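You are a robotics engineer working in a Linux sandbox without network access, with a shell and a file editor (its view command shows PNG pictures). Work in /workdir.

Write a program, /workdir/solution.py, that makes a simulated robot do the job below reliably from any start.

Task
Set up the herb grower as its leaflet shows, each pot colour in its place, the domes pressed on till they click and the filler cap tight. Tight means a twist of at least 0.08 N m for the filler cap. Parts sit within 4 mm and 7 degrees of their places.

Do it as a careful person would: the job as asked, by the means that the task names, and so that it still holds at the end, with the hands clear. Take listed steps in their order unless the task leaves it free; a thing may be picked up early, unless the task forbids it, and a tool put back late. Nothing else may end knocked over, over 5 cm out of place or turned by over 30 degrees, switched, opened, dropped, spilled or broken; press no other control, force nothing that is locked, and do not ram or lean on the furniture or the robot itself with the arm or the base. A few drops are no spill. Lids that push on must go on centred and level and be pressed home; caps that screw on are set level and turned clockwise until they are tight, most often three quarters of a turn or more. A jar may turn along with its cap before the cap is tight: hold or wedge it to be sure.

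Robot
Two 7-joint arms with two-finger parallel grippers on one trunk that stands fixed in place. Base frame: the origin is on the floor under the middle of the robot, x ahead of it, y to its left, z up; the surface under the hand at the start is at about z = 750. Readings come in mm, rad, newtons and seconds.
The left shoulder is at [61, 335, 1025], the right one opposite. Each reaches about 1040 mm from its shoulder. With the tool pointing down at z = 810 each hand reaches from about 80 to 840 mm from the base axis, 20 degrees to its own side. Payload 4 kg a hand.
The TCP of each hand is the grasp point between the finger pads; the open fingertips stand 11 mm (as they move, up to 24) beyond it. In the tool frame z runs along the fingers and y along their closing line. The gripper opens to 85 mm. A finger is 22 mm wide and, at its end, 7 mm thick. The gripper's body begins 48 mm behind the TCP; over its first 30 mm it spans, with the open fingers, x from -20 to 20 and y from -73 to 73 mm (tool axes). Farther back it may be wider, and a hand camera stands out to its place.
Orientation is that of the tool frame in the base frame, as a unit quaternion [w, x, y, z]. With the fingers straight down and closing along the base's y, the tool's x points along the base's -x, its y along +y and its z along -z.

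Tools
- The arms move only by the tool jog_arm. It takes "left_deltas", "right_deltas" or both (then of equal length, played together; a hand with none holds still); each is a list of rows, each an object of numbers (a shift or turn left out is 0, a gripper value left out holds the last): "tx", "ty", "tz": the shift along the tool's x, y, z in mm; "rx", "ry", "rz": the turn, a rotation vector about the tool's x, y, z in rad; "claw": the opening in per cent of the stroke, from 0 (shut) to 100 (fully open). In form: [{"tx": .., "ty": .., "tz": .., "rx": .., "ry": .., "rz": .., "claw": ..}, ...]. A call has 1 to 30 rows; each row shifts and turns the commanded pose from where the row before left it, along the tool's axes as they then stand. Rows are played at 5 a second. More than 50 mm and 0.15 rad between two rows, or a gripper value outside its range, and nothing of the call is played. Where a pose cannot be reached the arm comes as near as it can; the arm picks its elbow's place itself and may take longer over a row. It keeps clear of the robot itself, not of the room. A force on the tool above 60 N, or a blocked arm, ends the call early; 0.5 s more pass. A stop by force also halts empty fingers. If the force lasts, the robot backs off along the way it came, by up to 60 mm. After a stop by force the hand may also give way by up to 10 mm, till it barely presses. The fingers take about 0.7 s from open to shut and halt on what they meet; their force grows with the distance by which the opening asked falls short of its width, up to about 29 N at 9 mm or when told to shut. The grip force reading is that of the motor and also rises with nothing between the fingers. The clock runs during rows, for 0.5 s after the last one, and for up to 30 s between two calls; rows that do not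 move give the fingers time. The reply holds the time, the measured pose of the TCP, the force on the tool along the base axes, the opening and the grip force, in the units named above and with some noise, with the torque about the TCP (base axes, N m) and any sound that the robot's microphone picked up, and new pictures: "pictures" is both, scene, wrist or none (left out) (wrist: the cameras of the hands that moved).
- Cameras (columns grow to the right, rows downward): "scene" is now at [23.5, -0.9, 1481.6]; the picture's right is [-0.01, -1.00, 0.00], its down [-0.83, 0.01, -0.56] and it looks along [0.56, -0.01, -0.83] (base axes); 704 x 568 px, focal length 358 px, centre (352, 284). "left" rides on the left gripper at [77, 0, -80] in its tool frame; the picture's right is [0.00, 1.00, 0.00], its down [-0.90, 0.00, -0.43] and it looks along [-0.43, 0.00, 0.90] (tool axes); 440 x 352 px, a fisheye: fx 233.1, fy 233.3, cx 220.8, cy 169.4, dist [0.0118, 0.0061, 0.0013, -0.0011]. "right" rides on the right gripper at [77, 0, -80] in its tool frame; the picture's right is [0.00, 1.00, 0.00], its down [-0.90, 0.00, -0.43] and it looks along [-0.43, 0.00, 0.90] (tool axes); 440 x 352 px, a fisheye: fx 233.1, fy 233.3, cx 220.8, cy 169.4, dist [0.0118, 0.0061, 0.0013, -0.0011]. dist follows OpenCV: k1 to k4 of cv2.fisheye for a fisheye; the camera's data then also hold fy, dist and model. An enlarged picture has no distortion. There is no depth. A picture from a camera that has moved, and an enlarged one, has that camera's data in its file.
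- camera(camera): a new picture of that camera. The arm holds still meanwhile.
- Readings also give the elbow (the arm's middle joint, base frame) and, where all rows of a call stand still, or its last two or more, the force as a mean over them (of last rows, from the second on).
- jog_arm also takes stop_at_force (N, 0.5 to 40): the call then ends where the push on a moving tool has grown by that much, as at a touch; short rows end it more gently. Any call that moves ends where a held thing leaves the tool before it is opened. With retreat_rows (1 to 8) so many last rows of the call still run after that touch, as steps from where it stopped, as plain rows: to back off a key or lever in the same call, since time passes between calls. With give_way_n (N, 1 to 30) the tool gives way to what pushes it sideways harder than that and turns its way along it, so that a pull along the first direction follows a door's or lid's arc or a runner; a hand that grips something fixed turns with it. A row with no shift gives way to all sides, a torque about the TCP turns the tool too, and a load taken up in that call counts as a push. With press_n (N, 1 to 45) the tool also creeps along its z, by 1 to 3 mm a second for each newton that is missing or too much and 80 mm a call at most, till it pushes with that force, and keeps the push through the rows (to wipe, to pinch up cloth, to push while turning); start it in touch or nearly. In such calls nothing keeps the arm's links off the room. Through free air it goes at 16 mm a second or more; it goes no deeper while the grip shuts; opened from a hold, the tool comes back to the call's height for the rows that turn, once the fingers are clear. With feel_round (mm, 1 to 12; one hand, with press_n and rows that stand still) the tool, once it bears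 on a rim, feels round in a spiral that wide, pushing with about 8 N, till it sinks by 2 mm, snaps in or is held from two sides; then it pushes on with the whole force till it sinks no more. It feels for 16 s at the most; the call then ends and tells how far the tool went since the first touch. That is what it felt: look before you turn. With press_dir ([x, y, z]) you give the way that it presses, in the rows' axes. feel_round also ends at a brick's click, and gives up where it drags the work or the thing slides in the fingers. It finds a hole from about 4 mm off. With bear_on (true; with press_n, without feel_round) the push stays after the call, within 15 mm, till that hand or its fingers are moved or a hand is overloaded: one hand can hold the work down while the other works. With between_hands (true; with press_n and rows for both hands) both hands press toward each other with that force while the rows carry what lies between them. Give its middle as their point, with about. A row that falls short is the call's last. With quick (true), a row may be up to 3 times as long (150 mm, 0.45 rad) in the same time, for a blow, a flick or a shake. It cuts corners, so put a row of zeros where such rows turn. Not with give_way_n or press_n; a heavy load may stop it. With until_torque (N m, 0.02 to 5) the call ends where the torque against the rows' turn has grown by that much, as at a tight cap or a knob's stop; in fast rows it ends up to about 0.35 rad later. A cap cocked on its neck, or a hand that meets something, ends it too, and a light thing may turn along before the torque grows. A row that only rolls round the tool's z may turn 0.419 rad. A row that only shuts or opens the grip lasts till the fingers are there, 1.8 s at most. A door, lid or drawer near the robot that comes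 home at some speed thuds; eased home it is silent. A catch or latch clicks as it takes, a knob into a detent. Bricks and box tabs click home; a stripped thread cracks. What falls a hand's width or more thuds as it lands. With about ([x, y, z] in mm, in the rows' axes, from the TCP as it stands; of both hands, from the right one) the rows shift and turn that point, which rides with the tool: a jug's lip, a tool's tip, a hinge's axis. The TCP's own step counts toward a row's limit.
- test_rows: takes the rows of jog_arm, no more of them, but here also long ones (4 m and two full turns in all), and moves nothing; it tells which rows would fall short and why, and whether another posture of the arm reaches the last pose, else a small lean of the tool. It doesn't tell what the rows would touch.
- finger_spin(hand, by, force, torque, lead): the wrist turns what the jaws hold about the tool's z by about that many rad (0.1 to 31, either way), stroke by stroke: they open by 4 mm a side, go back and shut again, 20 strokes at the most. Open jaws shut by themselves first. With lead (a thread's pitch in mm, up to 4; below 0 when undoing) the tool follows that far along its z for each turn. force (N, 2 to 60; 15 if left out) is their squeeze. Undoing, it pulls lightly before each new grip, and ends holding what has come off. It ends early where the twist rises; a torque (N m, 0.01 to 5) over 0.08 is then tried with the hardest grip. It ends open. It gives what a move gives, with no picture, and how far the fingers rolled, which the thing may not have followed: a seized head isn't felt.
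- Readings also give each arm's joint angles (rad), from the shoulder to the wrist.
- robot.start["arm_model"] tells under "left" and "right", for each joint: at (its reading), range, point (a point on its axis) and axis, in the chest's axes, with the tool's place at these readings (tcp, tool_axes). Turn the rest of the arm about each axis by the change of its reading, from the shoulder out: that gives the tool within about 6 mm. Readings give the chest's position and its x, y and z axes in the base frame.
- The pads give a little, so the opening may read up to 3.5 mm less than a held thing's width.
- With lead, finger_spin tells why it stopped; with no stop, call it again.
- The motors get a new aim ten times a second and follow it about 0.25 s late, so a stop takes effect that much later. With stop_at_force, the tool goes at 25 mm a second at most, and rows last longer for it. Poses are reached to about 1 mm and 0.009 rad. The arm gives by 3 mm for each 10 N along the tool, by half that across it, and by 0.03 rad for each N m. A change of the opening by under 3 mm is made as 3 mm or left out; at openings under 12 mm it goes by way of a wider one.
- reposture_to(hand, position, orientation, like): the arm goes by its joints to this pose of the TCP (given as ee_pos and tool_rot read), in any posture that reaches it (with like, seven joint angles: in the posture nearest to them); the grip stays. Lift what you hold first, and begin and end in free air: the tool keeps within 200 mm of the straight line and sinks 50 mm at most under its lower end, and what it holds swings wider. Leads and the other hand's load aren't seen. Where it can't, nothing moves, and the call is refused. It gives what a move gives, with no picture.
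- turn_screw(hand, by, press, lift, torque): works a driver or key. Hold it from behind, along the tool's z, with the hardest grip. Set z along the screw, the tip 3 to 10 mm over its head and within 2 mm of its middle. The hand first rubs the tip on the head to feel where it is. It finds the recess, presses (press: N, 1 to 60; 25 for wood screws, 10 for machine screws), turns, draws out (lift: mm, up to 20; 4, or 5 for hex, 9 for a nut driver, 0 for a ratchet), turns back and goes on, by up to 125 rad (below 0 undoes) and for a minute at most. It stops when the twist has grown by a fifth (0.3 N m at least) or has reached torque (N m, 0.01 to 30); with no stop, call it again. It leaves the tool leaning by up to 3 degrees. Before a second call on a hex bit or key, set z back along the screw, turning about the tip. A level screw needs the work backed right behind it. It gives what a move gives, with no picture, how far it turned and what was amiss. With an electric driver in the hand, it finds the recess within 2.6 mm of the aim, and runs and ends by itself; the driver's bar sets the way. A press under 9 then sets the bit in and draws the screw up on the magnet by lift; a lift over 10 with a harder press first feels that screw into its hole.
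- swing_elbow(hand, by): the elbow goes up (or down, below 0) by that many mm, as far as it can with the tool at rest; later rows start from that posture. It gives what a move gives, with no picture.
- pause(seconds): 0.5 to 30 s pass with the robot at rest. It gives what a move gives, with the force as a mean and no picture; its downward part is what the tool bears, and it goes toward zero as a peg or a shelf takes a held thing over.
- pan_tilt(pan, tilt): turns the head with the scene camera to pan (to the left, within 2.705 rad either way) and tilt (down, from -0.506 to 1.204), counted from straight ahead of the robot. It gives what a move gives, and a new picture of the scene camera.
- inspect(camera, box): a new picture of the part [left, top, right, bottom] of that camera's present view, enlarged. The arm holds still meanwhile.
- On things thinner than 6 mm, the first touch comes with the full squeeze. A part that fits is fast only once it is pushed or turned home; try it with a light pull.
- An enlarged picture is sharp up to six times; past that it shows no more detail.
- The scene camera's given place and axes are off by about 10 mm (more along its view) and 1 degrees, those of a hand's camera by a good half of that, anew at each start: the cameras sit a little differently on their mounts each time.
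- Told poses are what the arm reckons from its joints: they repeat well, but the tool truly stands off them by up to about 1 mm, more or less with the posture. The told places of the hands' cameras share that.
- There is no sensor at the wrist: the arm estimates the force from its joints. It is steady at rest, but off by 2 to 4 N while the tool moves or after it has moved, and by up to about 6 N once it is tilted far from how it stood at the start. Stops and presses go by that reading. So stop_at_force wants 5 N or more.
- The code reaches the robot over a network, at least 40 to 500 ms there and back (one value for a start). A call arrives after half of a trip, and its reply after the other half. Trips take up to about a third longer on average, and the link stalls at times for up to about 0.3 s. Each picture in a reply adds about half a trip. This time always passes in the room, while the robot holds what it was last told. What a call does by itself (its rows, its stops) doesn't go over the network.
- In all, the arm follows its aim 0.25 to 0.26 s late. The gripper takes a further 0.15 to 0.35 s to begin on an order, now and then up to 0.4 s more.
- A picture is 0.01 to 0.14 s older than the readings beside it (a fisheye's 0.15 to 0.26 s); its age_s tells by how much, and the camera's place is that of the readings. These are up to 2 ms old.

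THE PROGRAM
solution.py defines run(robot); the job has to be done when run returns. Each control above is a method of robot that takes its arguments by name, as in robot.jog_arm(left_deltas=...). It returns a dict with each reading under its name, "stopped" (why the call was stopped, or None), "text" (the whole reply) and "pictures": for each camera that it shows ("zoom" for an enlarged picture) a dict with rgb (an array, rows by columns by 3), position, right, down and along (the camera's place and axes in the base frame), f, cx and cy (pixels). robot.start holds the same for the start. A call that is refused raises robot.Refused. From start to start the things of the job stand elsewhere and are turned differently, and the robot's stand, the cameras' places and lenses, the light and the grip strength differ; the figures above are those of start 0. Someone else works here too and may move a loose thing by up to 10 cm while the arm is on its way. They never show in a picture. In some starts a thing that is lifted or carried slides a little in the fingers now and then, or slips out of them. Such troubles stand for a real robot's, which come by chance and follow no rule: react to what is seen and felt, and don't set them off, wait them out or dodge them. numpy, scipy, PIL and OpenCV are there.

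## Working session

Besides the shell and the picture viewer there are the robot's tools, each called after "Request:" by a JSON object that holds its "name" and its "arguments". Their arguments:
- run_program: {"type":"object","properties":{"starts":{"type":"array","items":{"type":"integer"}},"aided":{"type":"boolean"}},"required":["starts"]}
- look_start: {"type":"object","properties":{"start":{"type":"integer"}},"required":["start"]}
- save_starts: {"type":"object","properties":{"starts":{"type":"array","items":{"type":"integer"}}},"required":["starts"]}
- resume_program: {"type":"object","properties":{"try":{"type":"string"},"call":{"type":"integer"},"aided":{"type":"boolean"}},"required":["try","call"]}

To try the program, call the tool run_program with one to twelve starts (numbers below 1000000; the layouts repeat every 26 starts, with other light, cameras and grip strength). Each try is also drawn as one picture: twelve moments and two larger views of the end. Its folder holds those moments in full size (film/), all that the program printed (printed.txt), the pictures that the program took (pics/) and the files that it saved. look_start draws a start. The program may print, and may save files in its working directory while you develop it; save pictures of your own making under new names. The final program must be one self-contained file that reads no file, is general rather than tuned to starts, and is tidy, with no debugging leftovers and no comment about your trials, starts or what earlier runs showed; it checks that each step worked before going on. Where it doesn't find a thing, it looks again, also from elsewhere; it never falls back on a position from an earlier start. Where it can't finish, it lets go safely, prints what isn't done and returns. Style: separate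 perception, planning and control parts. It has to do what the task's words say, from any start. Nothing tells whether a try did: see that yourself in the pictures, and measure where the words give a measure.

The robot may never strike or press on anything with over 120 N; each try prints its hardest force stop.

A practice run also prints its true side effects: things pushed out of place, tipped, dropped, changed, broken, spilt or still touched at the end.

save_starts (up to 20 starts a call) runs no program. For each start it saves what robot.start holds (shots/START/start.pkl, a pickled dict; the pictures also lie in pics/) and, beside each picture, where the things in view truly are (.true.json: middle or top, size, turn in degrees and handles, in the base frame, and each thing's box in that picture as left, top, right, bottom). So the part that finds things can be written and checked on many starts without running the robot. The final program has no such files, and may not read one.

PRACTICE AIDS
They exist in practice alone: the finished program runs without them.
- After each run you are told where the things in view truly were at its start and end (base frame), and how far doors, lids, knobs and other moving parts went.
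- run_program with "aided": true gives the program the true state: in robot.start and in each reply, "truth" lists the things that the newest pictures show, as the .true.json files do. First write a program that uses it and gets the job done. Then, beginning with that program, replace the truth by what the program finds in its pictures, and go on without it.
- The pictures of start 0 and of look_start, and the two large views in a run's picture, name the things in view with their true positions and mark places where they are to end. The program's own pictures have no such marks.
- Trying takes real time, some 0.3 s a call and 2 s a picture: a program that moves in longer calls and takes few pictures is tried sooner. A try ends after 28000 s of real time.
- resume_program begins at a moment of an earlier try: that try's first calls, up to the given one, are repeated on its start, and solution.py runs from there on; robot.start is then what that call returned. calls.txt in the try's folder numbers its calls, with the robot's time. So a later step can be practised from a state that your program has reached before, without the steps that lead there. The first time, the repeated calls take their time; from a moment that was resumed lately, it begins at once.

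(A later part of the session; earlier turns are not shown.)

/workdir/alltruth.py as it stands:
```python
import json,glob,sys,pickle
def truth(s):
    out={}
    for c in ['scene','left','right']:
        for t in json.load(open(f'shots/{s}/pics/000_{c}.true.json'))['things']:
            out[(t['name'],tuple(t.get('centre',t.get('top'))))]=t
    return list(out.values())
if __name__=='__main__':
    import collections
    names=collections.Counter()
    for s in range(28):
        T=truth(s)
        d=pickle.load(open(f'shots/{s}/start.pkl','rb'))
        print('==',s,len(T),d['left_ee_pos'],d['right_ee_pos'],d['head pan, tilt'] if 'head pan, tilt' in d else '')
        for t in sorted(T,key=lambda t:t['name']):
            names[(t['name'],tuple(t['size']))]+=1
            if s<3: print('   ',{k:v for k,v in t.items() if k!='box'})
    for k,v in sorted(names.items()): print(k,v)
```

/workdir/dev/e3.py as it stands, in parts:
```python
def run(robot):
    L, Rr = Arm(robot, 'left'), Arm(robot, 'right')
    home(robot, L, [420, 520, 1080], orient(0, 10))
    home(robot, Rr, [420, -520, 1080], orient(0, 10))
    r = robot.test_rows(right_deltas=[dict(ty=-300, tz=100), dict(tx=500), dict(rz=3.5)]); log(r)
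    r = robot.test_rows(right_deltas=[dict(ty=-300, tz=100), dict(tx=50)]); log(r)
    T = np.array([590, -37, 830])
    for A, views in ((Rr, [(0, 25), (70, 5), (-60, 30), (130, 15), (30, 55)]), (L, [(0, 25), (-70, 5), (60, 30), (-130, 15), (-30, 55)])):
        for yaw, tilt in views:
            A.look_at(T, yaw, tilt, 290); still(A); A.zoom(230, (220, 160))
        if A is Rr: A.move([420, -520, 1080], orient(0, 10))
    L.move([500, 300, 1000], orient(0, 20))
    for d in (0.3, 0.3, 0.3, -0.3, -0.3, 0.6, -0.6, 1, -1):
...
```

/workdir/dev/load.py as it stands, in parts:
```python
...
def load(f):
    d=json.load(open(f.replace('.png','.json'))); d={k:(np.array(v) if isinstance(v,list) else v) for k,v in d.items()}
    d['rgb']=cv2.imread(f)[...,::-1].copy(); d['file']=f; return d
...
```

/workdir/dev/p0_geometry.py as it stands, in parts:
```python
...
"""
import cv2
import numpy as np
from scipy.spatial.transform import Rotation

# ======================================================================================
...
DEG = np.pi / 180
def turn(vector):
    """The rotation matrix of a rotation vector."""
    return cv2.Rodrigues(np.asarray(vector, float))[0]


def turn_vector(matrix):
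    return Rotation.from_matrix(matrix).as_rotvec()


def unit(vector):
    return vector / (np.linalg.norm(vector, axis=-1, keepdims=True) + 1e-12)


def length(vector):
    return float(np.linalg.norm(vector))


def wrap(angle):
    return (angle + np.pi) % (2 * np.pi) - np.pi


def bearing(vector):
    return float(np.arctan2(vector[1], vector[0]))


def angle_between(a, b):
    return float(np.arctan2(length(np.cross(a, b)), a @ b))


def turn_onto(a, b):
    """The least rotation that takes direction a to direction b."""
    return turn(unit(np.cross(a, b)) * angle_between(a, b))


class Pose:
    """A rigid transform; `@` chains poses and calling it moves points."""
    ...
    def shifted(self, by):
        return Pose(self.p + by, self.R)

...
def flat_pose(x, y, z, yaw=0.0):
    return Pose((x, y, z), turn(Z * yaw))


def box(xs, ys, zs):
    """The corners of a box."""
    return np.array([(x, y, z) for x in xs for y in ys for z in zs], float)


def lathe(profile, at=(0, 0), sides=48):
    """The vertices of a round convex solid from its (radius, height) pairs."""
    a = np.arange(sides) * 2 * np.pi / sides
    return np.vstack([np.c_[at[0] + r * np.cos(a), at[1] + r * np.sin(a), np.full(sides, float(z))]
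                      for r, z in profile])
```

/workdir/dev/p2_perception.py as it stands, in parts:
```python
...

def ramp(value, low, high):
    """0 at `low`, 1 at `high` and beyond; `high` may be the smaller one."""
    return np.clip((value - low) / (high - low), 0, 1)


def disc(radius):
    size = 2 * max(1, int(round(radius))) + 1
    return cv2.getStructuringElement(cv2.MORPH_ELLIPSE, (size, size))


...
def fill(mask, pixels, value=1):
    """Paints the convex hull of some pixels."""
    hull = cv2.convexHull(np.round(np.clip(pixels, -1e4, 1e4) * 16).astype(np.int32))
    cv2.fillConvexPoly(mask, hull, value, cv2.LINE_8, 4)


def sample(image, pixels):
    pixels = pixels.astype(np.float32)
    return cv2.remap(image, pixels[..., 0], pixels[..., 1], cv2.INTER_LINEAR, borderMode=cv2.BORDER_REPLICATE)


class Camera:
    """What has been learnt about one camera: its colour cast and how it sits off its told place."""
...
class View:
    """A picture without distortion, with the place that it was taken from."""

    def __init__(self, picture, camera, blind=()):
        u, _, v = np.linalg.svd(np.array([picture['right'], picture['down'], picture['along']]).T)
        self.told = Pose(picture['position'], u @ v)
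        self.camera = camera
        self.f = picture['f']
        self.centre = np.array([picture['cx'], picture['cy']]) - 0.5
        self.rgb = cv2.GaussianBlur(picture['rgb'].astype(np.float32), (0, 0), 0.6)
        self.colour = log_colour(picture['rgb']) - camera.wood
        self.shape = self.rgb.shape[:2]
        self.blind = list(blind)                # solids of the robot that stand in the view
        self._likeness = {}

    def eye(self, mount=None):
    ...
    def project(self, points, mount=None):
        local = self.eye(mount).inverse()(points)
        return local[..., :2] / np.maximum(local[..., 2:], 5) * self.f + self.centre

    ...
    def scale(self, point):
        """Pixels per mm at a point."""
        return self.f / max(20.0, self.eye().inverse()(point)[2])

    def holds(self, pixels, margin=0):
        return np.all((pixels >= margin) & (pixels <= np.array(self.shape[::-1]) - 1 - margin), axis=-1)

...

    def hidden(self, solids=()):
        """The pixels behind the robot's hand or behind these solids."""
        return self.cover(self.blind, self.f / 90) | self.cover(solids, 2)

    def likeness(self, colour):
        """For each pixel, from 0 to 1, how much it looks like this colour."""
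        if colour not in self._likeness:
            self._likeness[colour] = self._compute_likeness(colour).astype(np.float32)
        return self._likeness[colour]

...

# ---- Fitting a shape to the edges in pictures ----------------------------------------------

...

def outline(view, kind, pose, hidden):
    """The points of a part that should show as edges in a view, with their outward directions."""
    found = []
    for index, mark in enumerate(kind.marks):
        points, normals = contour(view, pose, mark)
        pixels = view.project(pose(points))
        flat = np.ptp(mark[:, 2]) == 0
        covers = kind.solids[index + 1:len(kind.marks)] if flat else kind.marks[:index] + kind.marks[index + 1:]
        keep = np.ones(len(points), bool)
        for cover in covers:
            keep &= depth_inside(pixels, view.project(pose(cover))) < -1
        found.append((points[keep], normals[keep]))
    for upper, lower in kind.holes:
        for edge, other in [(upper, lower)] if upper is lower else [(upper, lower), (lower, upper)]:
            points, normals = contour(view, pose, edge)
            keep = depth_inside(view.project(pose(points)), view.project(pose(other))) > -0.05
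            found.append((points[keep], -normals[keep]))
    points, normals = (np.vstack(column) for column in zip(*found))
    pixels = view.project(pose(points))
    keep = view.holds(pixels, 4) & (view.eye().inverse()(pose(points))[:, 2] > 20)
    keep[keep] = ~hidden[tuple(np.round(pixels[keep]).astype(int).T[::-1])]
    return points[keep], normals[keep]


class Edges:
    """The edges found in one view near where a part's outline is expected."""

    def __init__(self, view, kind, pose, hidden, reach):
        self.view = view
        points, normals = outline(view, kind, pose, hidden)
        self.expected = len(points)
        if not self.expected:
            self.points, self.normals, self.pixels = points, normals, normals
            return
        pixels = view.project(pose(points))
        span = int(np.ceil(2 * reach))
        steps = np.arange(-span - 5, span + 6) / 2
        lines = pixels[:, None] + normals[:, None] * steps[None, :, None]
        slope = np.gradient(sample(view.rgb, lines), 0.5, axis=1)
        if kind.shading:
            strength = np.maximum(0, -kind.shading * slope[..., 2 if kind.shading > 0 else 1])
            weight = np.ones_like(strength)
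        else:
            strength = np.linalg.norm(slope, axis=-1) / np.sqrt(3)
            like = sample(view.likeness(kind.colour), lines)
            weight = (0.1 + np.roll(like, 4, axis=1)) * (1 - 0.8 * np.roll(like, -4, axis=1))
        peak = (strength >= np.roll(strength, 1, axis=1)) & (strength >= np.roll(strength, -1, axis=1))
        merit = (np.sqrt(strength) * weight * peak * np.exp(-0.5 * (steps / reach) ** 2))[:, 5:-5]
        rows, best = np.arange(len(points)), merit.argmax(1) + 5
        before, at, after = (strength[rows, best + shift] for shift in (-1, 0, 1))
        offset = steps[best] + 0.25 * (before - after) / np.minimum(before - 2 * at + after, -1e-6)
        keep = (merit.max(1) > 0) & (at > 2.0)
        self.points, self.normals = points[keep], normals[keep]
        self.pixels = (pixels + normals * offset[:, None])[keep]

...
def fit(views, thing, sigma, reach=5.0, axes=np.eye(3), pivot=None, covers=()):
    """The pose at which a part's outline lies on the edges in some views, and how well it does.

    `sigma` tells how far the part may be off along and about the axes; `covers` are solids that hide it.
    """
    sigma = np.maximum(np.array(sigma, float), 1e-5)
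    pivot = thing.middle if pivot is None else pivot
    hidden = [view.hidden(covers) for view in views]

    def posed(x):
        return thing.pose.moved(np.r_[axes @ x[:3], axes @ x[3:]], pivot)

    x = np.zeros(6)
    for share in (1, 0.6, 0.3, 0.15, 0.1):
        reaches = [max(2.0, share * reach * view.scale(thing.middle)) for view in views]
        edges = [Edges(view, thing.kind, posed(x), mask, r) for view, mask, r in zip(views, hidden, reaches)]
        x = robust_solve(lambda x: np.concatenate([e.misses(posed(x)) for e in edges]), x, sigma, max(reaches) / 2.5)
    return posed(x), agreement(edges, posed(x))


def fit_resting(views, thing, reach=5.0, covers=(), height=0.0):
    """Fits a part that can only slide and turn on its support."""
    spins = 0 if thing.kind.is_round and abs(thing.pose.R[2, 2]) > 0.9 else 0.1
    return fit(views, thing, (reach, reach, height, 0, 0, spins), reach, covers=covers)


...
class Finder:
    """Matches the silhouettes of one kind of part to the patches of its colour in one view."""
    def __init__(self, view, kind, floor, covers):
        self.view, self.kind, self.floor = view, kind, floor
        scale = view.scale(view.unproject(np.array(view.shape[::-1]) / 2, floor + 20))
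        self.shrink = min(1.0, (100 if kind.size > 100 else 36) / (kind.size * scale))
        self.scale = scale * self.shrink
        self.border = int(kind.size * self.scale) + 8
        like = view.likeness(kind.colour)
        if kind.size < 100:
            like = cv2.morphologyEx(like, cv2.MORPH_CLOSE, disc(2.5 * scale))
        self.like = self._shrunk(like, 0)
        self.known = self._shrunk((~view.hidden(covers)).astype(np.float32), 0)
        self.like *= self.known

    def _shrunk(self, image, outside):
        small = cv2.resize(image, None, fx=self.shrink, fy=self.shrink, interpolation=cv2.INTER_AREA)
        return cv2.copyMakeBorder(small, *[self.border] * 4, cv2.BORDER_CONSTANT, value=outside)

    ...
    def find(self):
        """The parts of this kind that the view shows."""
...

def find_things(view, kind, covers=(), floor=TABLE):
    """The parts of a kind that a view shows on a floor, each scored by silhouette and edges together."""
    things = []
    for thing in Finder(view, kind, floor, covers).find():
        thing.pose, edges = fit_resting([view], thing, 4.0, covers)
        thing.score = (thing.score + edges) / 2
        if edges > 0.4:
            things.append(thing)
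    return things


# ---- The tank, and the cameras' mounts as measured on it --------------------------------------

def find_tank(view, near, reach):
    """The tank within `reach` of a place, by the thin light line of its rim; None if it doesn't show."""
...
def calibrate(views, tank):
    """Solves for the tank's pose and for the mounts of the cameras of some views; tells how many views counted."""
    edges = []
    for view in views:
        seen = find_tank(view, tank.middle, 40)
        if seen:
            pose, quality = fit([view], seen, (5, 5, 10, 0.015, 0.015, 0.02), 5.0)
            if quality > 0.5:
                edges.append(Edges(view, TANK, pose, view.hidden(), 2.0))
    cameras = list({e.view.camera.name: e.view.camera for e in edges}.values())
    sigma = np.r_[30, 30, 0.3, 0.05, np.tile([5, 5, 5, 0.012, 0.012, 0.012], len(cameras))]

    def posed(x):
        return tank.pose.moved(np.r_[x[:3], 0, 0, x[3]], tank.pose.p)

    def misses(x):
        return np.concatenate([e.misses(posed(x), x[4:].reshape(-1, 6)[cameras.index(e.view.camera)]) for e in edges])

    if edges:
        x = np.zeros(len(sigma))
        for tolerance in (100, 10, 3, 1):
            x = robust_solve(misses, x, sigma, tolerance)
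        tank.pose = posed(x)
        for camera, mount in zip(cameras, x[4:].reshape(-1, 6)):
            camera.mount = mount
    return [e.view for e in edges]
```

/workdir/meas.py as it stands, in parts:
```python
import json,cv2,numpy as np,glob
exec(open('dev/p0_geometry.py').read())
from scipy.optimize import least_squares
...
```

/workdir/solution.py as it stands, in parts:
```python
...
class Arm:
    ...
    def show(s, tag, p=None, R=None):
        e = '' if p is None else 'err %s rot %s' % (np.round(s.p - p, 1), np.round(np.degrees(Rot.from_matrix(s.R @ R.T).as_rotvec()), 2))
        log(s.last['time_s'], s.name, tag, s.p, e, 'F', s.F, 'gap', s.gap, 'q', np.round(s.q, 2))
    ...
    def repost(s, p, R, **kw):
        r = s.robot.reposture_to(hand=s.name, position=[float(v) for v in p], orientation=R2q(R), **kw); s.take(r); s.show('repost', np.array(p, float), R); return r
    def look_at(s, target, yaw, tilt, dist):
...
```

View /workdir/tmp/m.png

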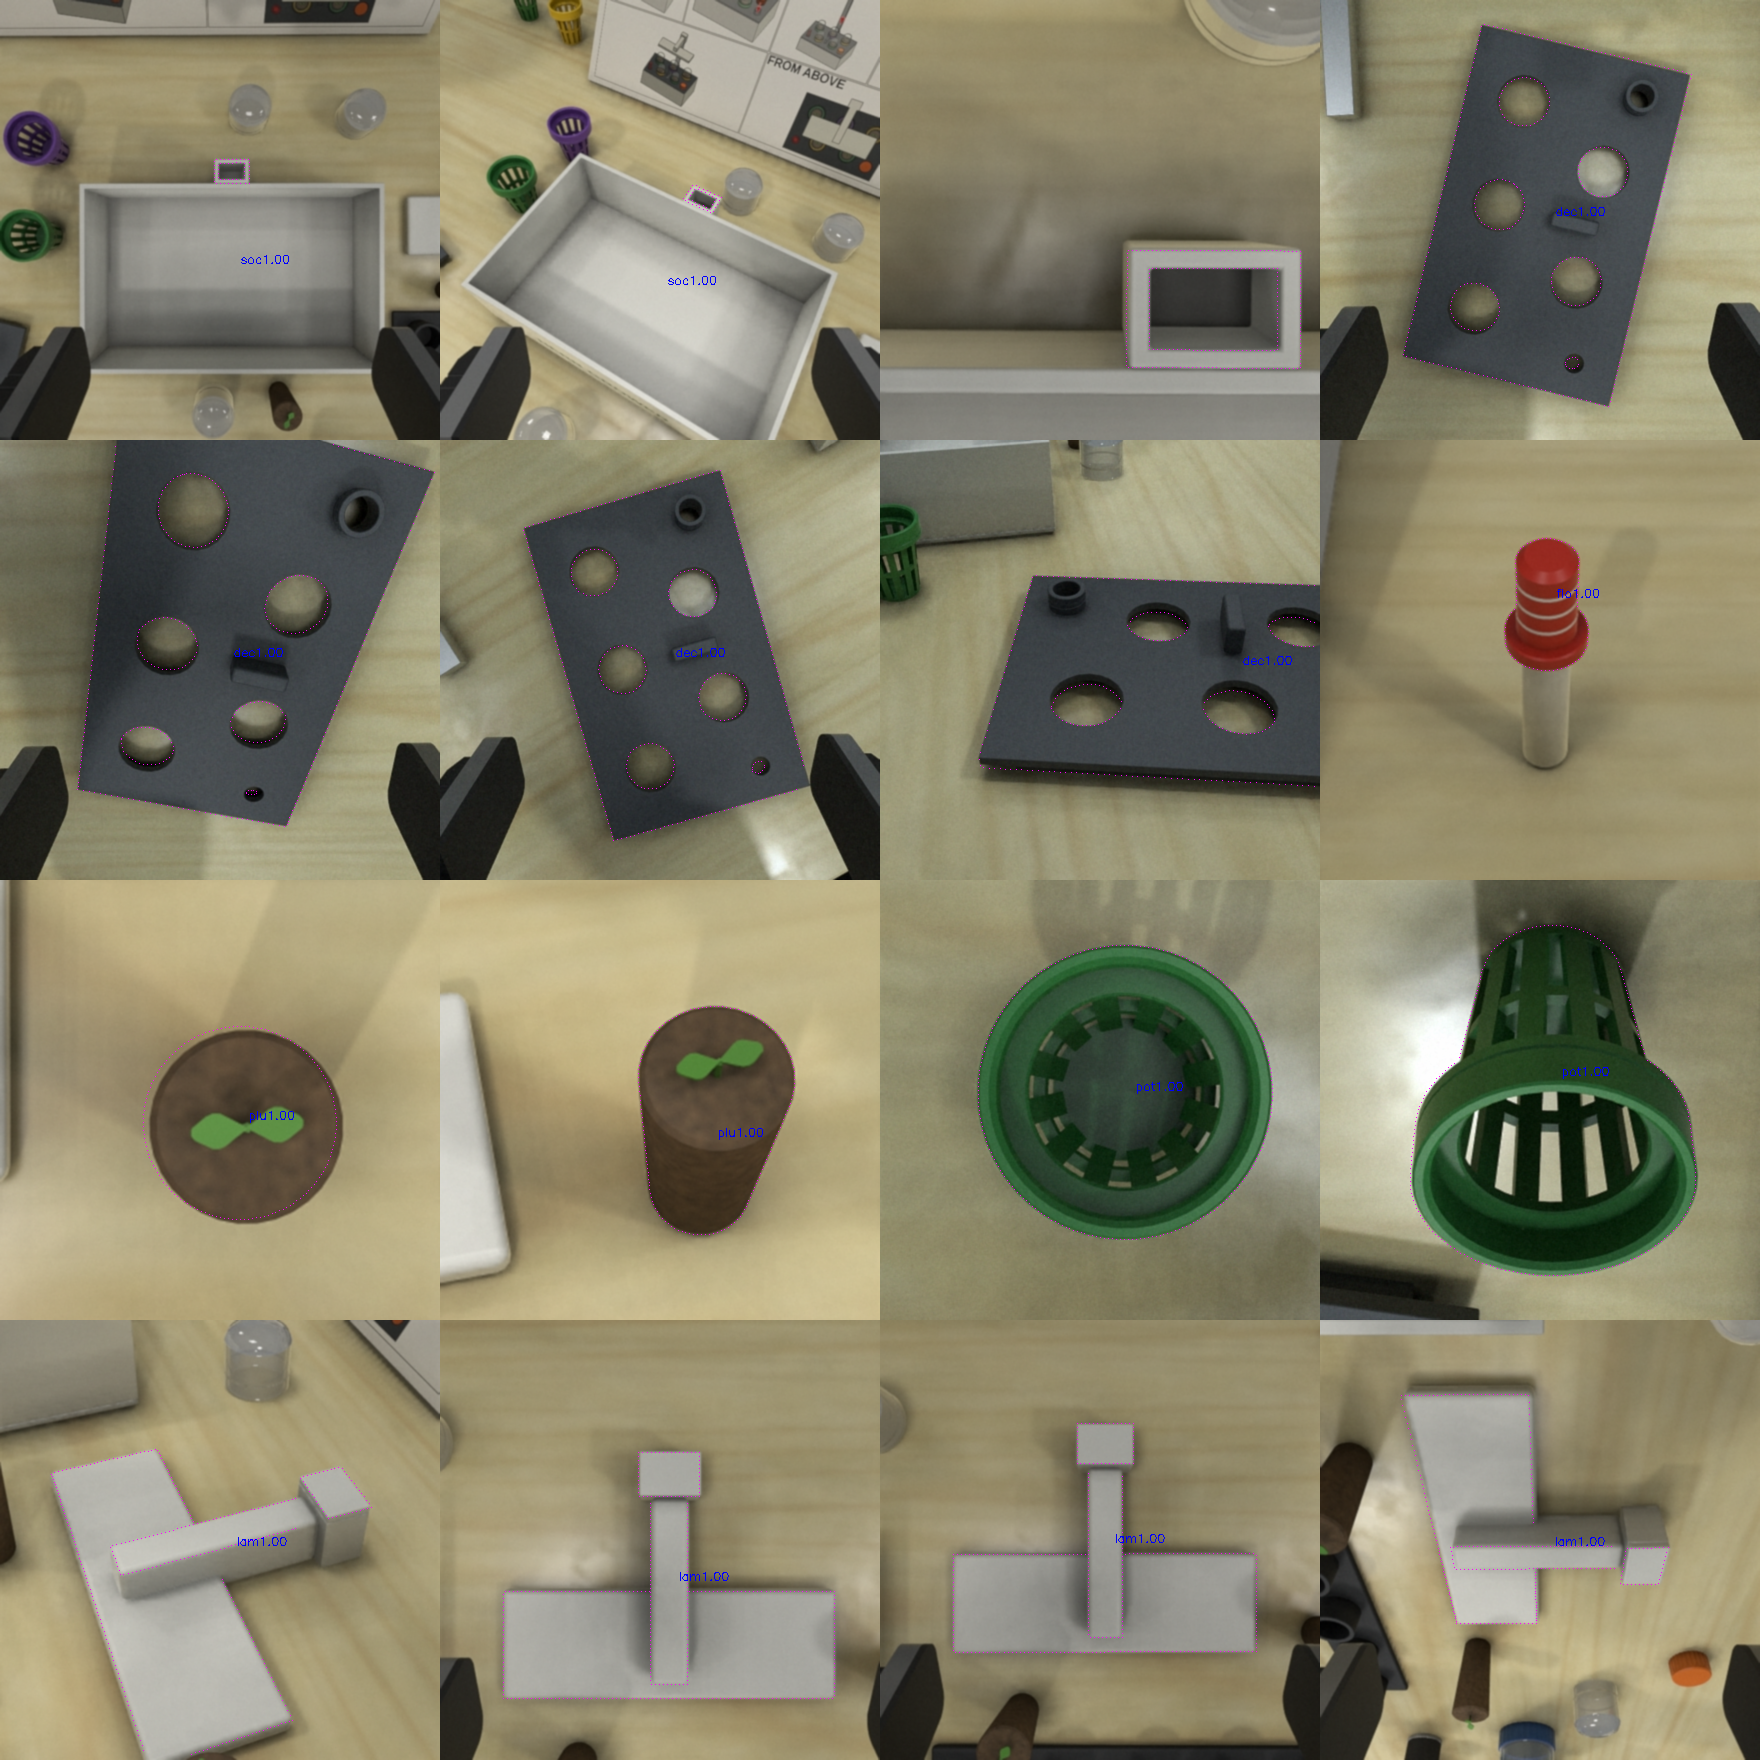

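```bash
cd /workdir && grep -n inspect runs/007_start0/calls.txt runs/005_start0/calls.txt | cut -c1-170 | tail -32; for f in runs/007_start0/pics/{010,068,073,078,096,110,115,120}_zoom.json runs/005_start0/pics/{016,017,018,023,032}_zoom.json; do python3 -c "
import json,sys; d=json.load(open('$f')); print('$f'[-13:],{k:d[k] for k in d if k in ('f','cx','cy','width','height','age_s')})"; done; grep move runs/007_start0/log.txt | cut -c1-130 | head -24; cat start0/pics/000_left.json; cat runs/008_start0/log.txt | tail -22 | cut -c1-900
```

```text
runs/007_start0/calls.txt:19:19 39.7 s inspect
runs/007_start0/calls.txt:23:23 50.9 s inspect
runs/007_start0/calls.txt:26:26 55.4 s inspect
runs/007_start0/calls.txt:29:29 63.3 s inspect
runs/007_start0/calls.txt:32:32 65.9 s inspect
runs/007_start0/calls.txt:35:35 71.6 s inspect
runs/007_start0/calls.txt:54:54 97.2 s inspect
runs/007_start0/calls.txt:58:58 106.3 s inspect
runs/007_start0/calls.txt:62:62 112.5 s inspect
runs/007_start0/calls.txt:68:68 123.7 s inspect
runs/007_start0/calls.txt:72:72 134.7 s inspect
runs/007_start0/calls.txt:76:76 145.2 s inspect
runs/007_start0/calls.txt:80:80 150.5 s inspect
runs/007_start0/calls.txt:84:84 157.8 s inspect
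runs/007_start0/calls.txt:88:88 164.1 s inspect
runs/007_start0/calls.txt:92:92 169.7 s inspect
runs/007_start0/calls.txt:96:96 179.5 s inspect
runs/007_start0/calls.txt:100:100 188.0 s inspect
runs/007_start0/calls.txt:104:104 193.4 s inspect
runs/007_start0/calls.txt:108:108 197.8 s inspect
runs/005_start0/calls.txt:13:13 21.7 s inspect
runs/005_start0/calls.txt:14:14 22.1 s inspect
runs/005_start0/calls.txt:15:15 22.6 s inspect
runs/005_start0/calls.txt:17:17 24.6 s inspect
runs/005_start0/calls.txt:19:19 26.9 s inspect
runs/005_start0/calls.txt:21:21 29.8 s inspect
runs/005_start0/calls.txt:24:24 35.6 s inspect
runs/005_start0/calls.txt:26:26 37.5 s inspect
runs/005_start0/calls.txt:28:28 39.9 s inspect
runs/005_start0/calls.txt:30:30 42.4 s inspect
runs/005_start0/calls.txt:32:32 45.2 s inspect
runs/005_start0/calls.txt:34:34 49.0 s inspect
010_zoom.json {'f': 382.8, 'cx': 221.6, 'cy': 239.6, 'age_s': 0.178}
068_zoom.json {'f': 366.4, 'cx': 221.5, 'cy': 218.6, 'age_s': 0.197}
073_zoom.json {'f': 462.2, 'cx': 221.8, 'cy': 218.4, 'age_s': 0.194}
078_zoom.json {'f': 600.7, 'cx': 222.2, 'cy': 218.0, 'age_s': 0.178}
096_zoom.json {'f': 1262.6, 'cx': 224.3, 'cy': 216.3, 'age_s': 0.183}
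110_zoom.json {'f': 1641.4, 'cx': 225.6, 'cy': 215.7, 'age_s': 0.172}
115_zoom.json {'f': 1641.4, 'cx': 225.6, 'cy': 215.3, 'age_s': 0.194}
120_zoom.json {'f': 755.9, 'cx': 222.7, 'cy': 217.7, 'age_s': 0.183}
016_zoom.json {'f': 410.4, 'cx': 221.6, 'cy': 218.5, 'age_s': 0.194}
017_zoom.json {'f': 102.6, 'cx': 219.8, 'cy': 219.8, 'age_s': 0.177}
018_zoom.json {'f': 628.3, 'cx': 639.5, 'cy': 531.4, 'age_s': 0.193}
023_zoom.json {'f': 1262.6, 'cx': 224.3, 'cy': 216.3, 'age_s': 0.166}
032_zoom.json {'f': 1262.6, 'cx': 224.3, 'cy': 216.3, 'age_s': 0.181}
17.1 right move [ 558.4  -35.6 1016.6] err [2.  1.4 1.6] rot [ 0.3   0.04 -0.29] F [ 0.9 -1.3  0.6] gap 85.2 q [ 0.35  0.48 -0.5  
21.5 right move [ 599.5   -7.4 1014.8] err [-1.3 -0.2 -0.5] rot [-0.12  0.15  0.28] F [ 0.6 -0.2  0.8] gap 85.2 q [ 0.25  0.88 -0.
27.3 right move [ 565.6    7.  1011.5] err [0.4 1.  0.1] rot [-0.21  0.09 -0.35] F [ 5.1 -1.7  1. ] gap 85.2 q [ 0.78  0.89 -0.15 
31.1 right move [ 569.5   -1.1 1012.7] err [-21.1  36.7  -5.3] rot [-10.56  14.96 141.08] F [ 0.5 -2.2 -0.4] gap 85.2 q [ 0.81  1.
38.2 right move [483.7 -98.2 973.9] err [-1.  -0.4  0.5] rot [-0.19 -0.14 -0.2 ] F [ 4.1  0.1 -0.3] gap 85.2 q [ 1.47  0.45  1.32 
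44.2 right move [ 420.7 -519.8 1080.2] err [0.7 0.2 0.2] rot [-0.01  0.02  0.11] F [ 2.3  0.9 -0.4] gap 85.2 q [ 1.51 -0.61  1.4  
48.7 left move [ 559.6  -35.  1017.9] err [3.2 2.  2.9] rot [-0.3  -0.29  0.29] F [-0.3 -1.8 -2. ] gap 85.2 q [ 0.5   0.59 -0.5   
53.9 left move [ 600.3  -66.7 1014.3] err [-0.5  0.1 -1. ] rot [-0.01 -0.04 -0.27] F [-0.6 -1.4 -1.9] gap 85.2 q [ 0.46  1.   -0.7
61.7 left move [ 564.8  -79.  1010.6] err [-0.4  1.  -0.8] rot [-0.35  0.12 -0.2 ] F [ 0.  -1.5 -0.2] gap 85.2 q [ 0.92  1.19  0.6
64.4 left move [ 564.6  -78.9 1010.9] err [-26.  -42.7  -7.1] rot [  12.75   17.86 -168.96] F [ 0.  -1.5 -0.2] gap 85.2 q [ 0.92  
70.2 left move [483.9  23.9 973. ] err [-0.8  0.1 -0.4] rot [ 0.11 -0.28  0.04] F [-1.6 -2.7 -2.4] gap 85.2 q [ 1.61  0.51  1.21  
75.8 left move [ 499.1  299.4 1000.4] err [-0.9 -0.6  0.4] rot [-0.11  0.19 -0.02] F [-0.4 -1.7 -1.8] gap 85.2 q [-0.38  0.18 -0.5
95.7 left move [384.4 271.6 934.6] err [-0.4 -0.3 -0.4] rot [ 0.17 -0.16  0.13] F [-1.7 -1.6 -1.4] gap 85.2 q [-1.35  0.1  -1.36  
101.2 left move [199.8 256.7 999.3] err [-0.2  1.7 -0.7] rot [-0.09 -0.28 -0.13] F [-0.1 -1.3 -3.1] gap 85.2 q [-2.11  0.56 -3.07 
104.8 left move [548.3 401.1 912.9] err [ 0.2 -1.9 -2.1] rot [-0.4   0.04 -0.32] F [ 1.1 -2.1 -1.9] gap 85.2 q [-0.83  0.51 -0.87 
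108.8 left move [ 520.5  330.2 1050.4] err [0.5 0.2 0.4] rot [ 0.28 -0.14  0.33] F [-0.9 -0.7 -1.9] gap 85.2 q [-1.3   1.05 -1.78 
111.0 left move [513.1 429.7 883.4] err [-0.5 -1.1 -0.7] rot [-0.45  0.16  0.29] F [-2.3  1.   0.6] gap 85.2 q [-1.06  1.78 -1.76 
114.9 left move [ 520.2  330.7 1049.6] err [ 0.2  0.7 -0.4] rot [ 0.09  0.29 -0.04] F [-1.8 -0.5  0.3] gap 85.2 q [-1.3   1.06 -1.
117.1 left move [ 520.3  150.  1051.7] err [0.3 0.  1.7] rot [-0.11 -0.23 -0.11] F [-2.9  0.4  1.1] gap 85.2 q [-0.9   1.8  -1.9  
119.8 right move [ 519.7 -330.4 1099.7] err [-0.3 -0.4 -0.3] rot [-0.12 -0.03 -0.3 ] F [ 4.  -0.7 -0.9] gap 85.2 q [ 1.23 -0.29  0
121.8 right move [ 465.2 -249.8 1078.2] err [ 65.2 -99.8  28.2] rot [-12.92  22.54 -31.35] F [ 4.5 -3.6 -1.6] gap 85.2 q [ 1.06 -0
127.3 right move [ 420.4 -519.5 1080.3] err [0.4 0.5 0.3] rot [ 0.08 -0.1   0.35] F [-0.3  0.4  0. ] gap 85.2 q [ 1.53 -0.66  1.35
131.2 left move [ 520.4   49.1 1049.9] err [ 0.4 -0.9 -0.1] rot [ 0.   -0.11  0.  ] F [ 0.1  0.2 -0.6] gap 85.2 q [ 0.21  0.66 -0.
134.4 left move [ 519.5   50.  1149.2] err [-0.5  0.  -0.8] rot [-0.24  0.08  0.16] F [ 0.2 -1.5 -1.7] gap 38.4 q [ 0.23  0.74 -1.
{"position": [458.4, 90.0, 1101.5], "right": [-0.001, 1.0, -0.0004], "down": [0.9032, 0.0012, 0.4293], "along": [0.4293, 0.0, -0.9032], "f": 233.1, "cx": 220.8, "cy": 169.4, "fy": 233.3, "dist": [0.0118, 0.0061, 0.0013, -0.0011], "model": "fisheye", "age_s": 0.169}84.1 left press [429.4  59.8 773.4]  F [-4.6  2.8 16. ] gap 0.0 q [ 0.44  0.75 -0.28  1.8   0.32  0.64 -0.91]
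{'stopped': None, 'time_s': 84.1, 'left_ee_pos': [429.4, 59.8, 773.4], 'left_tool_rot': [0.002, 1.0, -0.001, -0.001], 'left_ft_force': [-4.6, 2.8, 16.0], 'left_mean force': [-4.27, 2.52, 14.13], 'left_wrist_torque': [0.06, -0.15, -0.11], 'left_finger_gap': 0.0, 'left_finger_force': 22.8, 'left_joint angles': [0.438, 0.749, -0.284, 1.803, 0.321, 0.635, -0.911], 'left_elbow': [320.0, 213.9, 1334.1], "left joints allow a turn about the tool's z of": [4.712, -3.316], 'chest position': [-0.2, -0.0, 1025.0], 'chest axes': [[1.0, 0.0, 0.0003], [0.0, 1.0, 0.0], [-0.0003, 0.0, 1.0]], 'head pan, tilt': [-0.012, 0.977]}
85.3 left still [429.4  59.8 773.4]  F [-4.6  2.8 15.9] gap 0.0 q [ 0.44  0.75 -0.28  1.8   0.32  0.64 -0.91]
86.9 left move [430.1  59.6 893. ] err [ 0.1 -0.4 -7. ] rot [ 0.11 -0.23  0.34] F [ 0.5 -1.5 -1. ] gap 0.0 q [ 0.4   0.55 -0.35  1.69  0.22  0.94 -0.84]
88.2 left grip [430.2  59.6 892.8]  F [ 0.4 -1.4 -0.9] gap 16.8 q [ 0.4   0.55 -0.35  1.69  0.22  0.95 -0.84]
20 0.1
89.6 left grip [430.2  59.6 892.8]  F [ 0.3 -1.5 -0.9] gap 34.0 q [ 0.4   0.55 -0.35  1.69  0.22  0.95 -0.84]
40 0.0
91.0 left grip [430.2  59.6 892.8]  F [ 0.4 -1.3 -0.9] gap 42.8 q [ 0.4   0.55 -0.35  1.69  0.22  0.95 -0.84]
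50 0.1
92.4 left grip [430.2  59.6 892.8]  F [ 0.3 -1.4 -0.9] gap 50.8 q [ 0.4   0.55 -0.35  1.69  0.22  0.95 -0.84]
60 0.1
93.8 left grip [430.2  59.6 892.8]  F [ 0.3 -1.4 -0.8] gap 68.0 q [ 0.4   0.55 -0.35  1.69  0.22  0.95 -0.84]
80 0.0
95.1 left grip [430.2  59.6 892.8]  F [ 0.3 -1.4 -0.9] gap 84.8 q [ 0.4   0.55 -0.35  1.69  0.22  0.95 -0.84]
100 0.0
96.7 left grip [430.2  59.6 892.8]  F [ 0.3 -1.5 -0.9] gap 50.8 q [ 0.4   0.55 -0.35  1.69  0.22  0.95 -0.84]
60 0.1
98.1 left grip [430.2  59.6 892.8]  F [ 0.3 -1.5 -0.9] gap 42.8 q [ 0.4   0.55 -0.35  1.69  0.22  0.95 -0.84]
50 0.1
99.5 left grip [430.2  59.6 892.8]  F [ 0.4 -1.5 -0.9] gap 26.0 q [ 0.4   0.55 -0.35  1.69  0.22  0.95 -0.84]
30 0.1
```

```bash
cd /workdir && python3 - <<'EOF'
from alltruth import truth
import numpy as np
for s in range(26):
    T=truth(s); g=lambda n:[t for t in T if t['name']==n][0]
    l,p,d,f=g('grow lamp'),g('lamp pole'),g('pot deck'),g('level float')
    odd=[(t['name'],t['centre'],t['tilt']) for t in T if t['name']!='lamp pole' and (t['tilt'] or t['foot_top_z'][0]!=750)]
    print(s,'lamp',l['centre'][:2],l['yaw']+90,'pole',p['centre'][:2],p['yaw'],'deck',d['centre'][:2],d['yaw']+90,'float',f['centre'][:2],odd)
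EOF
```

```text
0 lamp [642.0, -292.0] 0.0 pole [582.0, 403.0] -88.0 deck [414.0, 255.0] 76.0 float [822.0, -299.0] []
1 lamp [683.0, -242.0] -1.0 pole [557.0, 475.0] -88.0 deck [599.0, 313.0] 253.0 float [570.0, -356.0] [('seedling plug', [507.0, -387.0, 782.0], 0)]
2 lamp [690.0, -331.0] -2.0 pole [505.0, 374.0] -106.0 deck [410.0, 188.0] -4.0 float [581.0, -397.0] []
3 lamp [697.0, -337.0] 1.0 pole [500.0, 455.0] -71.0 deck [411.0, 230.0] -73.0 float [567.0, -301.0] []
4 lamp [694.0, -355.0] 0.0 pole [565.0, 362.0] -89.0 deck [456.0, 227.0] 253.0 float [464.0, -613.0] []
5 lamp [685.0, -338.0] -5.0 pole [517.0, 396.0] -68.0 deck [506.0, 158.0] 267.0 float [846.0, -547.0] [('seedling plug', [484.0, -416.0, 782.0], 0)]
6 lamp [737.0, -435.0] 12.0 pole [521.0, 414.0] -87.0 deck [498.0, 254.0] 5.0 float [385.0, -442.0] []
7 lamp [701.0, -257.0] -3.0 pole [690.0, 446.0] -88.0 deck [441.0, 307.0] 176.0 float [334.0, -187.0] []
8 lamp [682.0, -224.0] 3.0 pole [491.0, 448.0] -84.0 deck [466.0, 291.0] -69.0 float [328.0, -178.0] []
9 lamp [705.0, -369.0] 2.0 pole [539.0, 312.0] -91.0 deck [600.0, 161.0] 0.0 float [387.0, -223.0] [('seedling plug', [448.0, -516.0, 761.0], 87)]
10 lamp [775.0, -268.0] 5.0 pole [621.0, 480.0] -79.0 deck [562.0, 322.0] 79.0 float [527.0, -392.0] []
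11 lamp [694.0, -255.0] 0.0 pole [560.0, 460.0] -90.0 deck [469.0, 314.0] -64.0 float [565.0, -232.0] []
12 lamp [732.0, -331.0] 270.0 pole [522.0, 425.0] -84.0 deck [547.0, 247.0] 7.0 float [426.0, -280.0] []
13 lamp [706.0, -254.0] -1.0 pole [443.0, 470.0] -94.0 deck [601.0, 288.0] -2.0 float [706.0, -453.0] [('seedling plug', [499.0, -147.0, 761.0], 87)]
14 lamp [656.0, -243.0] 167.0 pole [560.0, 460.0] -90.0 deck [512.0, 296.0] 9.0 float [637.0, -463.0] [('seedling plug', [553.0, -430.0, 761.0], 87)]
15 lamp [685.0, -197.0] 5.0 pole [538.0, 510.0] -92.0 deck [487.0, 362.0] 65.0 float [597.0, -378.0] []
16 lamp [732.0, -230.0] 2.0 pole [559.0, 497.0] -85.0 deck [594.0, 291.0] 171.0 float [689.0, -457.0] []
17 lamp [694.0, -255.0] 0.0 pole [530.0, 465.0] -86.0 deck [470.0, 294.0] 224.0 float [577.0, -455.0] [('seedling plug', [564.0, -353.0, 761.0], 87)]
18 lamp [708.0, -270.0] -1.0 pole [639.0, 470.0] -86.0 deck [537.0, 294.0] 106.0 float [585.0, -451.0] []
19 lamp [751.0, -295.0] 3.0 pole [536.0, 431.0] -84.0 deck [487.0, 267.0] 259.0 float [482.0, -556.0] []
20 lamp [694.0, -305.0] 0.0 pole [522.0, 398.0] -92.0 deck [566.0, 233.0] 247.0 float [693.0, -502.0] [('seedling plug', [525.0, -519.0, 761.0], 87), ('seedling plug', [511.0, -181.0, 779.0], 23)]
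21 lamp [811.0, -292.0] -88.0 pole [631.0, 448.0] -92.0 deck [541.0, 286.0] 121.0 float [488.0, -120.0] [('seedling plug', [524.0, -163.0, 761.0], 87)]
22 lamp [788.0, -354.0] 95.0 pole [638.0, 416.0] -93.0 deck [437.0, 232.0] -77.0 float [382.0, -206.0] []
23 lamp [688.0, -276.0] -1.0 pole [514.0, 483.0] -90.0 deck [555.0, 295.0] 0.0 float [578.0, -430.0] [('seedling plug', [516.0, -288.0, 782.0], 0)]
24 lamp [825.0, -318.0] 6.0 pole [556.0, 495.0] -78.0 deck [452.0, 293.0] 28.0 float [339.0, -314.0] []
25 lamp [694.0, -305.0] 0.0 pole [462.0, 433.0] -105.0 deck [508.0, 294.0] -89.0 float [528.0, -301.0] [('level float', [528.0, -301.0, 795.0], 0)]
```

```bash
cd /workdir && cp -r dev dev_v0 && python3 - <<'EOF'
import re
s=open('dev/p0_geometry.py').read()
s=s.replace("from scipy.spatial.transform import Rotation\n","from scipy.spatial import ConvexHull\nfrom scipy.spatial.transform import Rotation\n")
s=s.replace("import cv2\n","from functools import lru_cache\n\nimport cv2\n",1)
s=s.replace('''def bearing(vector):''','''def ramp(value, low, high):
    """0 at `low`, 1 at `high` and beyond; `high` may be the smaller one."""
    return np.clip((value - low) / (high - low), 0, 1)


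def bearing(vector):''')
s=s.replace('''def lathe(''','''def plate(xs, ys, z):
    return box(xs, ys, (z,))


def lathe(''')
s=s.rstrip()+'''


def faces(solid):
    """The planes (outward normal, offset) that bound a convex solid."""
    return np.unique(ConvexHull(solid).equations.round(5), axis=0)


def skin(solids, spacing):
    """Points all over the surface of some convex solids."""
    points = []
    for solid in solids:
        for corners in solid[ConvexHull(solid).simplices]:
            n = int(np.ceil(1.5 * np.linalg.norm(corners - np.roll(corners, 1, 0), axis=1).max() / spacing))
            points.append(np.array([(i, j, n - i - j) for i in range(n + 1) for j in range(n + 1 - i)]) @ corners / n)
    points = np.vstack(list(solids) + points)
    return points[np.unique(np.round(points / spacing), axis=0, return_index=True)[1]]
'''
open('dev/p0_geometry.py','w').write(s)
EOF
cat > dev/p1_kit.py <<'EOF'


# ======================================================================================
# The kit: the shapes of its parts, and their places as the leaflet shows them
# ======================================================================================

TABLE = 750.0


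class Grip:
    """Where a part may be held, in the part's own frame."""

    def __init__(self, point, width, depth, axis=None, cost=0.0):
        self.point = np.array(point, float)     # midway between the pads
        self.width = width
        self.depth = depth                      # how far below the point the fingers reach
        self.axis = axis                        # the closing line; None for any line across a round part
        self.cost = cost


class Kind:
    """A kind of part. Its frame has z up and the origin under the part as it stands when mounted."""

    def __init__(self, name, colour, solids, count=1, marks=None, holes=(), grips=(), rests=None,
                 is_round=False, shading=None, alike=()):
        self.name, self.colour, self.count = name, colour, count
        self.solids = solids                    # convex pieces that make up its body
        self.marks = marks or solids            # convex pieces whose outline shows in pictures
        self.holes = holes                      # pairs of the upper and lower edge of each hole
        self.grips = grips
        self.is_round = is_round
        self.shading = shading                  # +1 / -1: its marks are lighter / darker than what borders them
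        self.rests = rests or [np.eye(3)]       # the attitudes in which it can lie, the likeliest first
        self.points = np.vstack(solids)
        self.middle = (self.points.min(0) + self.points.max(0)) / 2
        self.size = float(np.ptp(self.points, axis=0).max())
        self.faces = [faces(solid) for solid in solids]
        self.skin = skin(solids, 8)
        if is_round:
            alike = [Z * yaw for yaw in np.arange(15, 360, 15) * DEG]
        self.symmetries = [Pose()] + [Pose().moved(np.r_[0, 0, 0, vector], self.middle) for vector in alike]


def lying(rise):
    """The attitude of a round part on its side, its top end raised by this angle."""
    return turn(Y * (np.pi / 2 - rise))


POT_SHOULDER, POT_STEP, POT_TOP, POT_FLOOR = 40.0, 43.0, 51.0, 2.5


def pot_kind(colour, count):
    solids = [lathe([(13, 0), (18, POT_SHOULDER)]), lathe([(22, POT_SHOULDER), (22, POT_TOP)])]
    return Kind(colour + ' pot', colour, solids, count, grips=[Grip((0, 0, 45.5), 44, 10.5)],
                rests=[np.eye(3), lying(12.7 * DEG), turn(Y * np.pi)], is_round=True)


POTS = {'green': pot_kind('green', 2), 'yellow': pot_kind('yellow', 2), 'purple': pot_kind('purple', 1)}
PLUG = Kind('plug', 'brown', [lathe([(9.8, 0), (12.5, 54)])], 5, grips=[Grip((0, 0, 48), 24.5, 11)],
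            rests=[np.eye(3), lying(2.9 * DEG)], is_round=True)
DOME = Kind('dome', 'clear', [lathe([(19, 0), (19, 24), (17.5, 29), (14, 33), (8, 36), (0, 37)])], 5,
            grips=[Grip((0, 0, 19), 38, 8.5)], rests=[np.eye(3), lying(0)], is_round=True)
CAP = Kind('filler cap', 'orange', [lathe([(15, 0), (15, 14)])], grips=[Grip((0, 0, 8), 30, 4.5)], is_round=True)
FLOAT_COLLAR = 50.0
FLOAT_HEAD = [lathe([(10.5, FLOAT_COLLAR), (10.5, 53.3)]), lathe([(7.5, 53.3), (7.5, 78), (5.5, 80)])]
FLOAT = Kind('level float', 'red', [lathe([(6, 0), (6, FLOAT_COLLAR)])] + FLOAT_HEAD, marks=FLOAT_HEAD,
             grips=[Grip((0, 0, 67), 15, 11)], rests=[np.eye(3), lying(5 * DEG)], is_round=True)
POLE_LENGTH = 190.0
POLE = Kind('lamp pole', 'grey', [box((-6, 6), (-10, 10), (0, POLE_LENGTH))], shading=+1, rests=[lying(0)],
            marks=[box((-6,), (-10, 10), (0, POLE_LENGTH))], alike=np.eye(3) * np.pi,
            grips=[Grip((0, 0, 150), 20, 5, Y), Grip((0, 0, 40), 20, 5, Y)])
LAMP_SOCKET = 28.0
LAMP_BLOCKS = [((-111.5, -56.8), (-84.7, 84.7), (0, 8)), ((-99.5, -10.3), (-8.8, 8.8), (8, 25)),
               ((-10.3, 10.3), (-14.2, 14.2), (2, 31.8))]
LAMP = Kind('lamp', 'grey', [box(*block) for block in LAMP_BLOCKS], shading=+1,
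            marks=[plate(xs, ys, zs[1]) for xs, ys, zs in LAMP_BLOCKS],
            grips=[Grip((0, 0, 20), 28.4, 13, Y), Grip((-66, 0, 18), 17.6, 8.5, Y, cost=3),
                   Grip((-84, 24, 4), 54.7, 3, X, cost=5), Grip((-84, -24, 4), 54.7, 3, X, cost=5)])

# The deck's frame is the tank's but for its height: x runs to the back, where the socket is, and y to the left.
DECK_LIP, DECK_TOP, NECK_TOP = 8.0, 12.5, 24.0
POT_PLACES = [('green', (34.5, 75)), ('purple', (34.5, 0)), ('yellow', (34.5, -75)),
              ('yellow', (-32, 40)), ('green', (-32, -40))]
FLOAT_PLACE, CAP_PLACE = (-44, 96), (-44, -96)
DECK_HOLES = [(18.2, place) for _, place in POT_PLACES] + [(6.8, FLOAT_PLACE)]
DECK_PLATE = box((-75, 75), (-120, 120), (DECK_LIP, DECK_TOP))
DECK = Kind('pot deck', 'dark', [DECK_PLATE, box((-71, 71), (-116, 116), (0, DECK_LIP)),
                                 box((-35, -5), (-4, 4), (DECK_TOP, 31)),
                                 lathe([(11, DECK_TOP), (11, NECK_TOP)], CAP_PLACE)], shading=-1,
            marks=[DECK_PLATE], grips=[Grip((-20, 0, 23), 8, 8.5, Y)],
            holes=[(lathe([(r, DECK_TOP)], at), lathe([(r, DECK_LIP)], at)) for r, at in DECK_HOLES])
TANK_RIM, SOCKET_X, SOCKET_FLOOR = 69.5, 84.7, 26.0
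TANK = Kind('tank', 'grey', [box((-75, 75), (-120, 120), (0, TANK_RIM)), box((75, 94), (-13.6, 13.6), (0, TANK_RIM))],
            marks=[plate((-75, 75), (-120, 120), TANK_RIM), plate((75.4, 94), (-13.6, 13.6), TANK_RIM)], shading=+1,
            holes=[(plate((-71.5, 71.5), (-116.5, 116.5), TANK_RIM),) * 2,
                   (plate((SOCKET_X - 6.4, SOCKET_X + 6.4), (-10.3, 10.3), TANK_RIM),) * 2])
RACK_PLATE = 5.0
RACK = Kind('rack', 'dark', [box((-21.5, 21.5), (-142, 142), (0, RACK_PLATE))] +
            [lathe([(14, RACK_PLATE), (14, 18)], (0, y), 12) for y in (122, 72, 22, -28, -78)] +
            [lathe([(10, RACK_PLATE), (10, 25)], (0, -126), 12)],
            marks=[box((-21.5, 21.5), (-142, 142), (0, RACK_PLATE))], shading=-1)

KINDS = [RACK, DECK, LAMP, POLE, *POTS.values(), PLUG, CAP, FLOAT, DOME]


class Thing:
    """One part, where it is believed to be."""

    def __init__(self, kind, pose, score=1.0):
        self.kind, self.pose, self.score = kind, pose, score

    @property
    def middle(self):
        return self.pose(self.kind.middle)

    @property
    def upright(self):
        return self.pose.R[2, 2] > 0.95

    def solids(self):
        return [self.pose(solid) for solid in self.kind.solids]

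    def depth_of(self, points):
        """How deep each point lies inside this part; below zero outside it."""
        local = self.pose.inverse()(points)
        return np.max([-(local @ planes[:, :3].T + planes[:, 3]).max(-1) for planes in self.kind.faces], axis=0)

    def hides(self, eye, points):
        """Which points lie behind this part as seen from `eye`."""
        hidden = np.zeros(len(points), bool)
        inverse = self.pose.inverse()
        eye, rays = inverse(eye), (points - eye) @ self.pose.R
        for planes in self.kind.faces:
            outside, rate = planes[:, :3] @ eye + planes[:, 3] - 0.3, rays @ planes[:, :3].T
            crossing = -outside / np.where(rate == 0, 1e-9, rate)
            enters, leaves = np.where(rate < 0, crossing, 0).max(1), np.where(rate >= 0, crossing, 0.995).min(1)
            hidden |= enters < leaves
        return hidden


def resting(kind, attitude, yaw, xy, floor):
    """The pose of a part that rests on a level floor with its middle over xy."""
    R = turn(Z * yaw) @ attitude
    middle = R @ kind.middle
    return Pose((xy[0] - middle[0], xy[1] - middle[1], floor - (kind.points @ R[2]).min()), R)


class Seat:
    """Where a part is to go: its pose on the thing that carries it, and how it goes in."""

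    def __init__(self, kind, carrier, offset, entry, drop=0.0, push=0.0):
        self.kind, self.carrier, self.offset = kind, carrier, Pose(offset)
        self.entry = entry                      # how far above its seat the part can first touch the carrier
        self.drop = drop                        # from how far above its seat it may be left to slide home
        self.push = push                        # the force that it is pressed home with

    @property
    def pose(self):
        return self.carrier.pose @ self.offset


# ---- The hand, in the tool frame -------------------------------------------------------

STROKE = 85.0
CAMERA = Pose((77, 0, -80), np.array([[0, -0.9032, -0.4293], [1, 0, 0], [0, -0.4293, 0.9032]]))
HAND_BODY = [lathe([(36, -76), (46, -135), (47, -310)], sides=16), box((-64, -35), (-22, 22), (-128, -68)),
             box((35, 104), (-17, 17), (-114, -72)), box((35, 84), (-50, 50), (-168, -122))]


def tip_reach(gap):
    """How far the fingertips stand beyond the TCP at this opening; they swing on links."""
    return float(np.sqrt(57.15 ** 2 - (gap / 2 - 5.2) ** 2) - 32.8)


def finger_solids(gap, tip=None):
    half, tip = gap / 2, tip_reach(gap) if tip is None else tip
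    finger = np.vstack([plate((-11, 11), (half, half + 7), tip), plate((-11, 11), (half, half + 13), tip - 36)])
    link = np.vstack([plate((-14, 14), (half, half + 16), tip - 36), plate((-20, 20), (half - 4, half + 31), tip - 50),
                      plate((-20, 20), (0, max(half + 31, 50)), -78)])
    return [finger, finger * (1, -1, 1), link, link * (1, -1, 1), box((-20, 20), (-38, 38), (-78, -48))]


@lru_cache(maxsize=None)
def hand_skin(gap, width):
    """Points on the hand with its fingers this far apart, and as far out as when they hold that width."""
    solids = finger_solids(gap, tip_reach(width))
    return np.vstack([skin(solids[:2], 4), skin(solids[2:], 9), skin(HAND_BODY, 14)])
EOF
python3 - <<'EOF'
s=open('/workdir/dev/p2_perception.py').read()
a=s.index('def ramp('); b=s.index('def disc(')
s=s[:a]+s[b:]
# depth-aware outline
s=s.replace('''    def hidden(self, solids=()):
        """The pixels behind the robot's hand or behind these solids."""
        return self.cover(self.blind, self.f / 90) | self.cover(solids, 2)
''','''    def shows(self, points, covers=()):
        """Which points are in the picture, behind neither the fingers nor any of some things."""
        eye, pixels = self.eye(), self.project(points)
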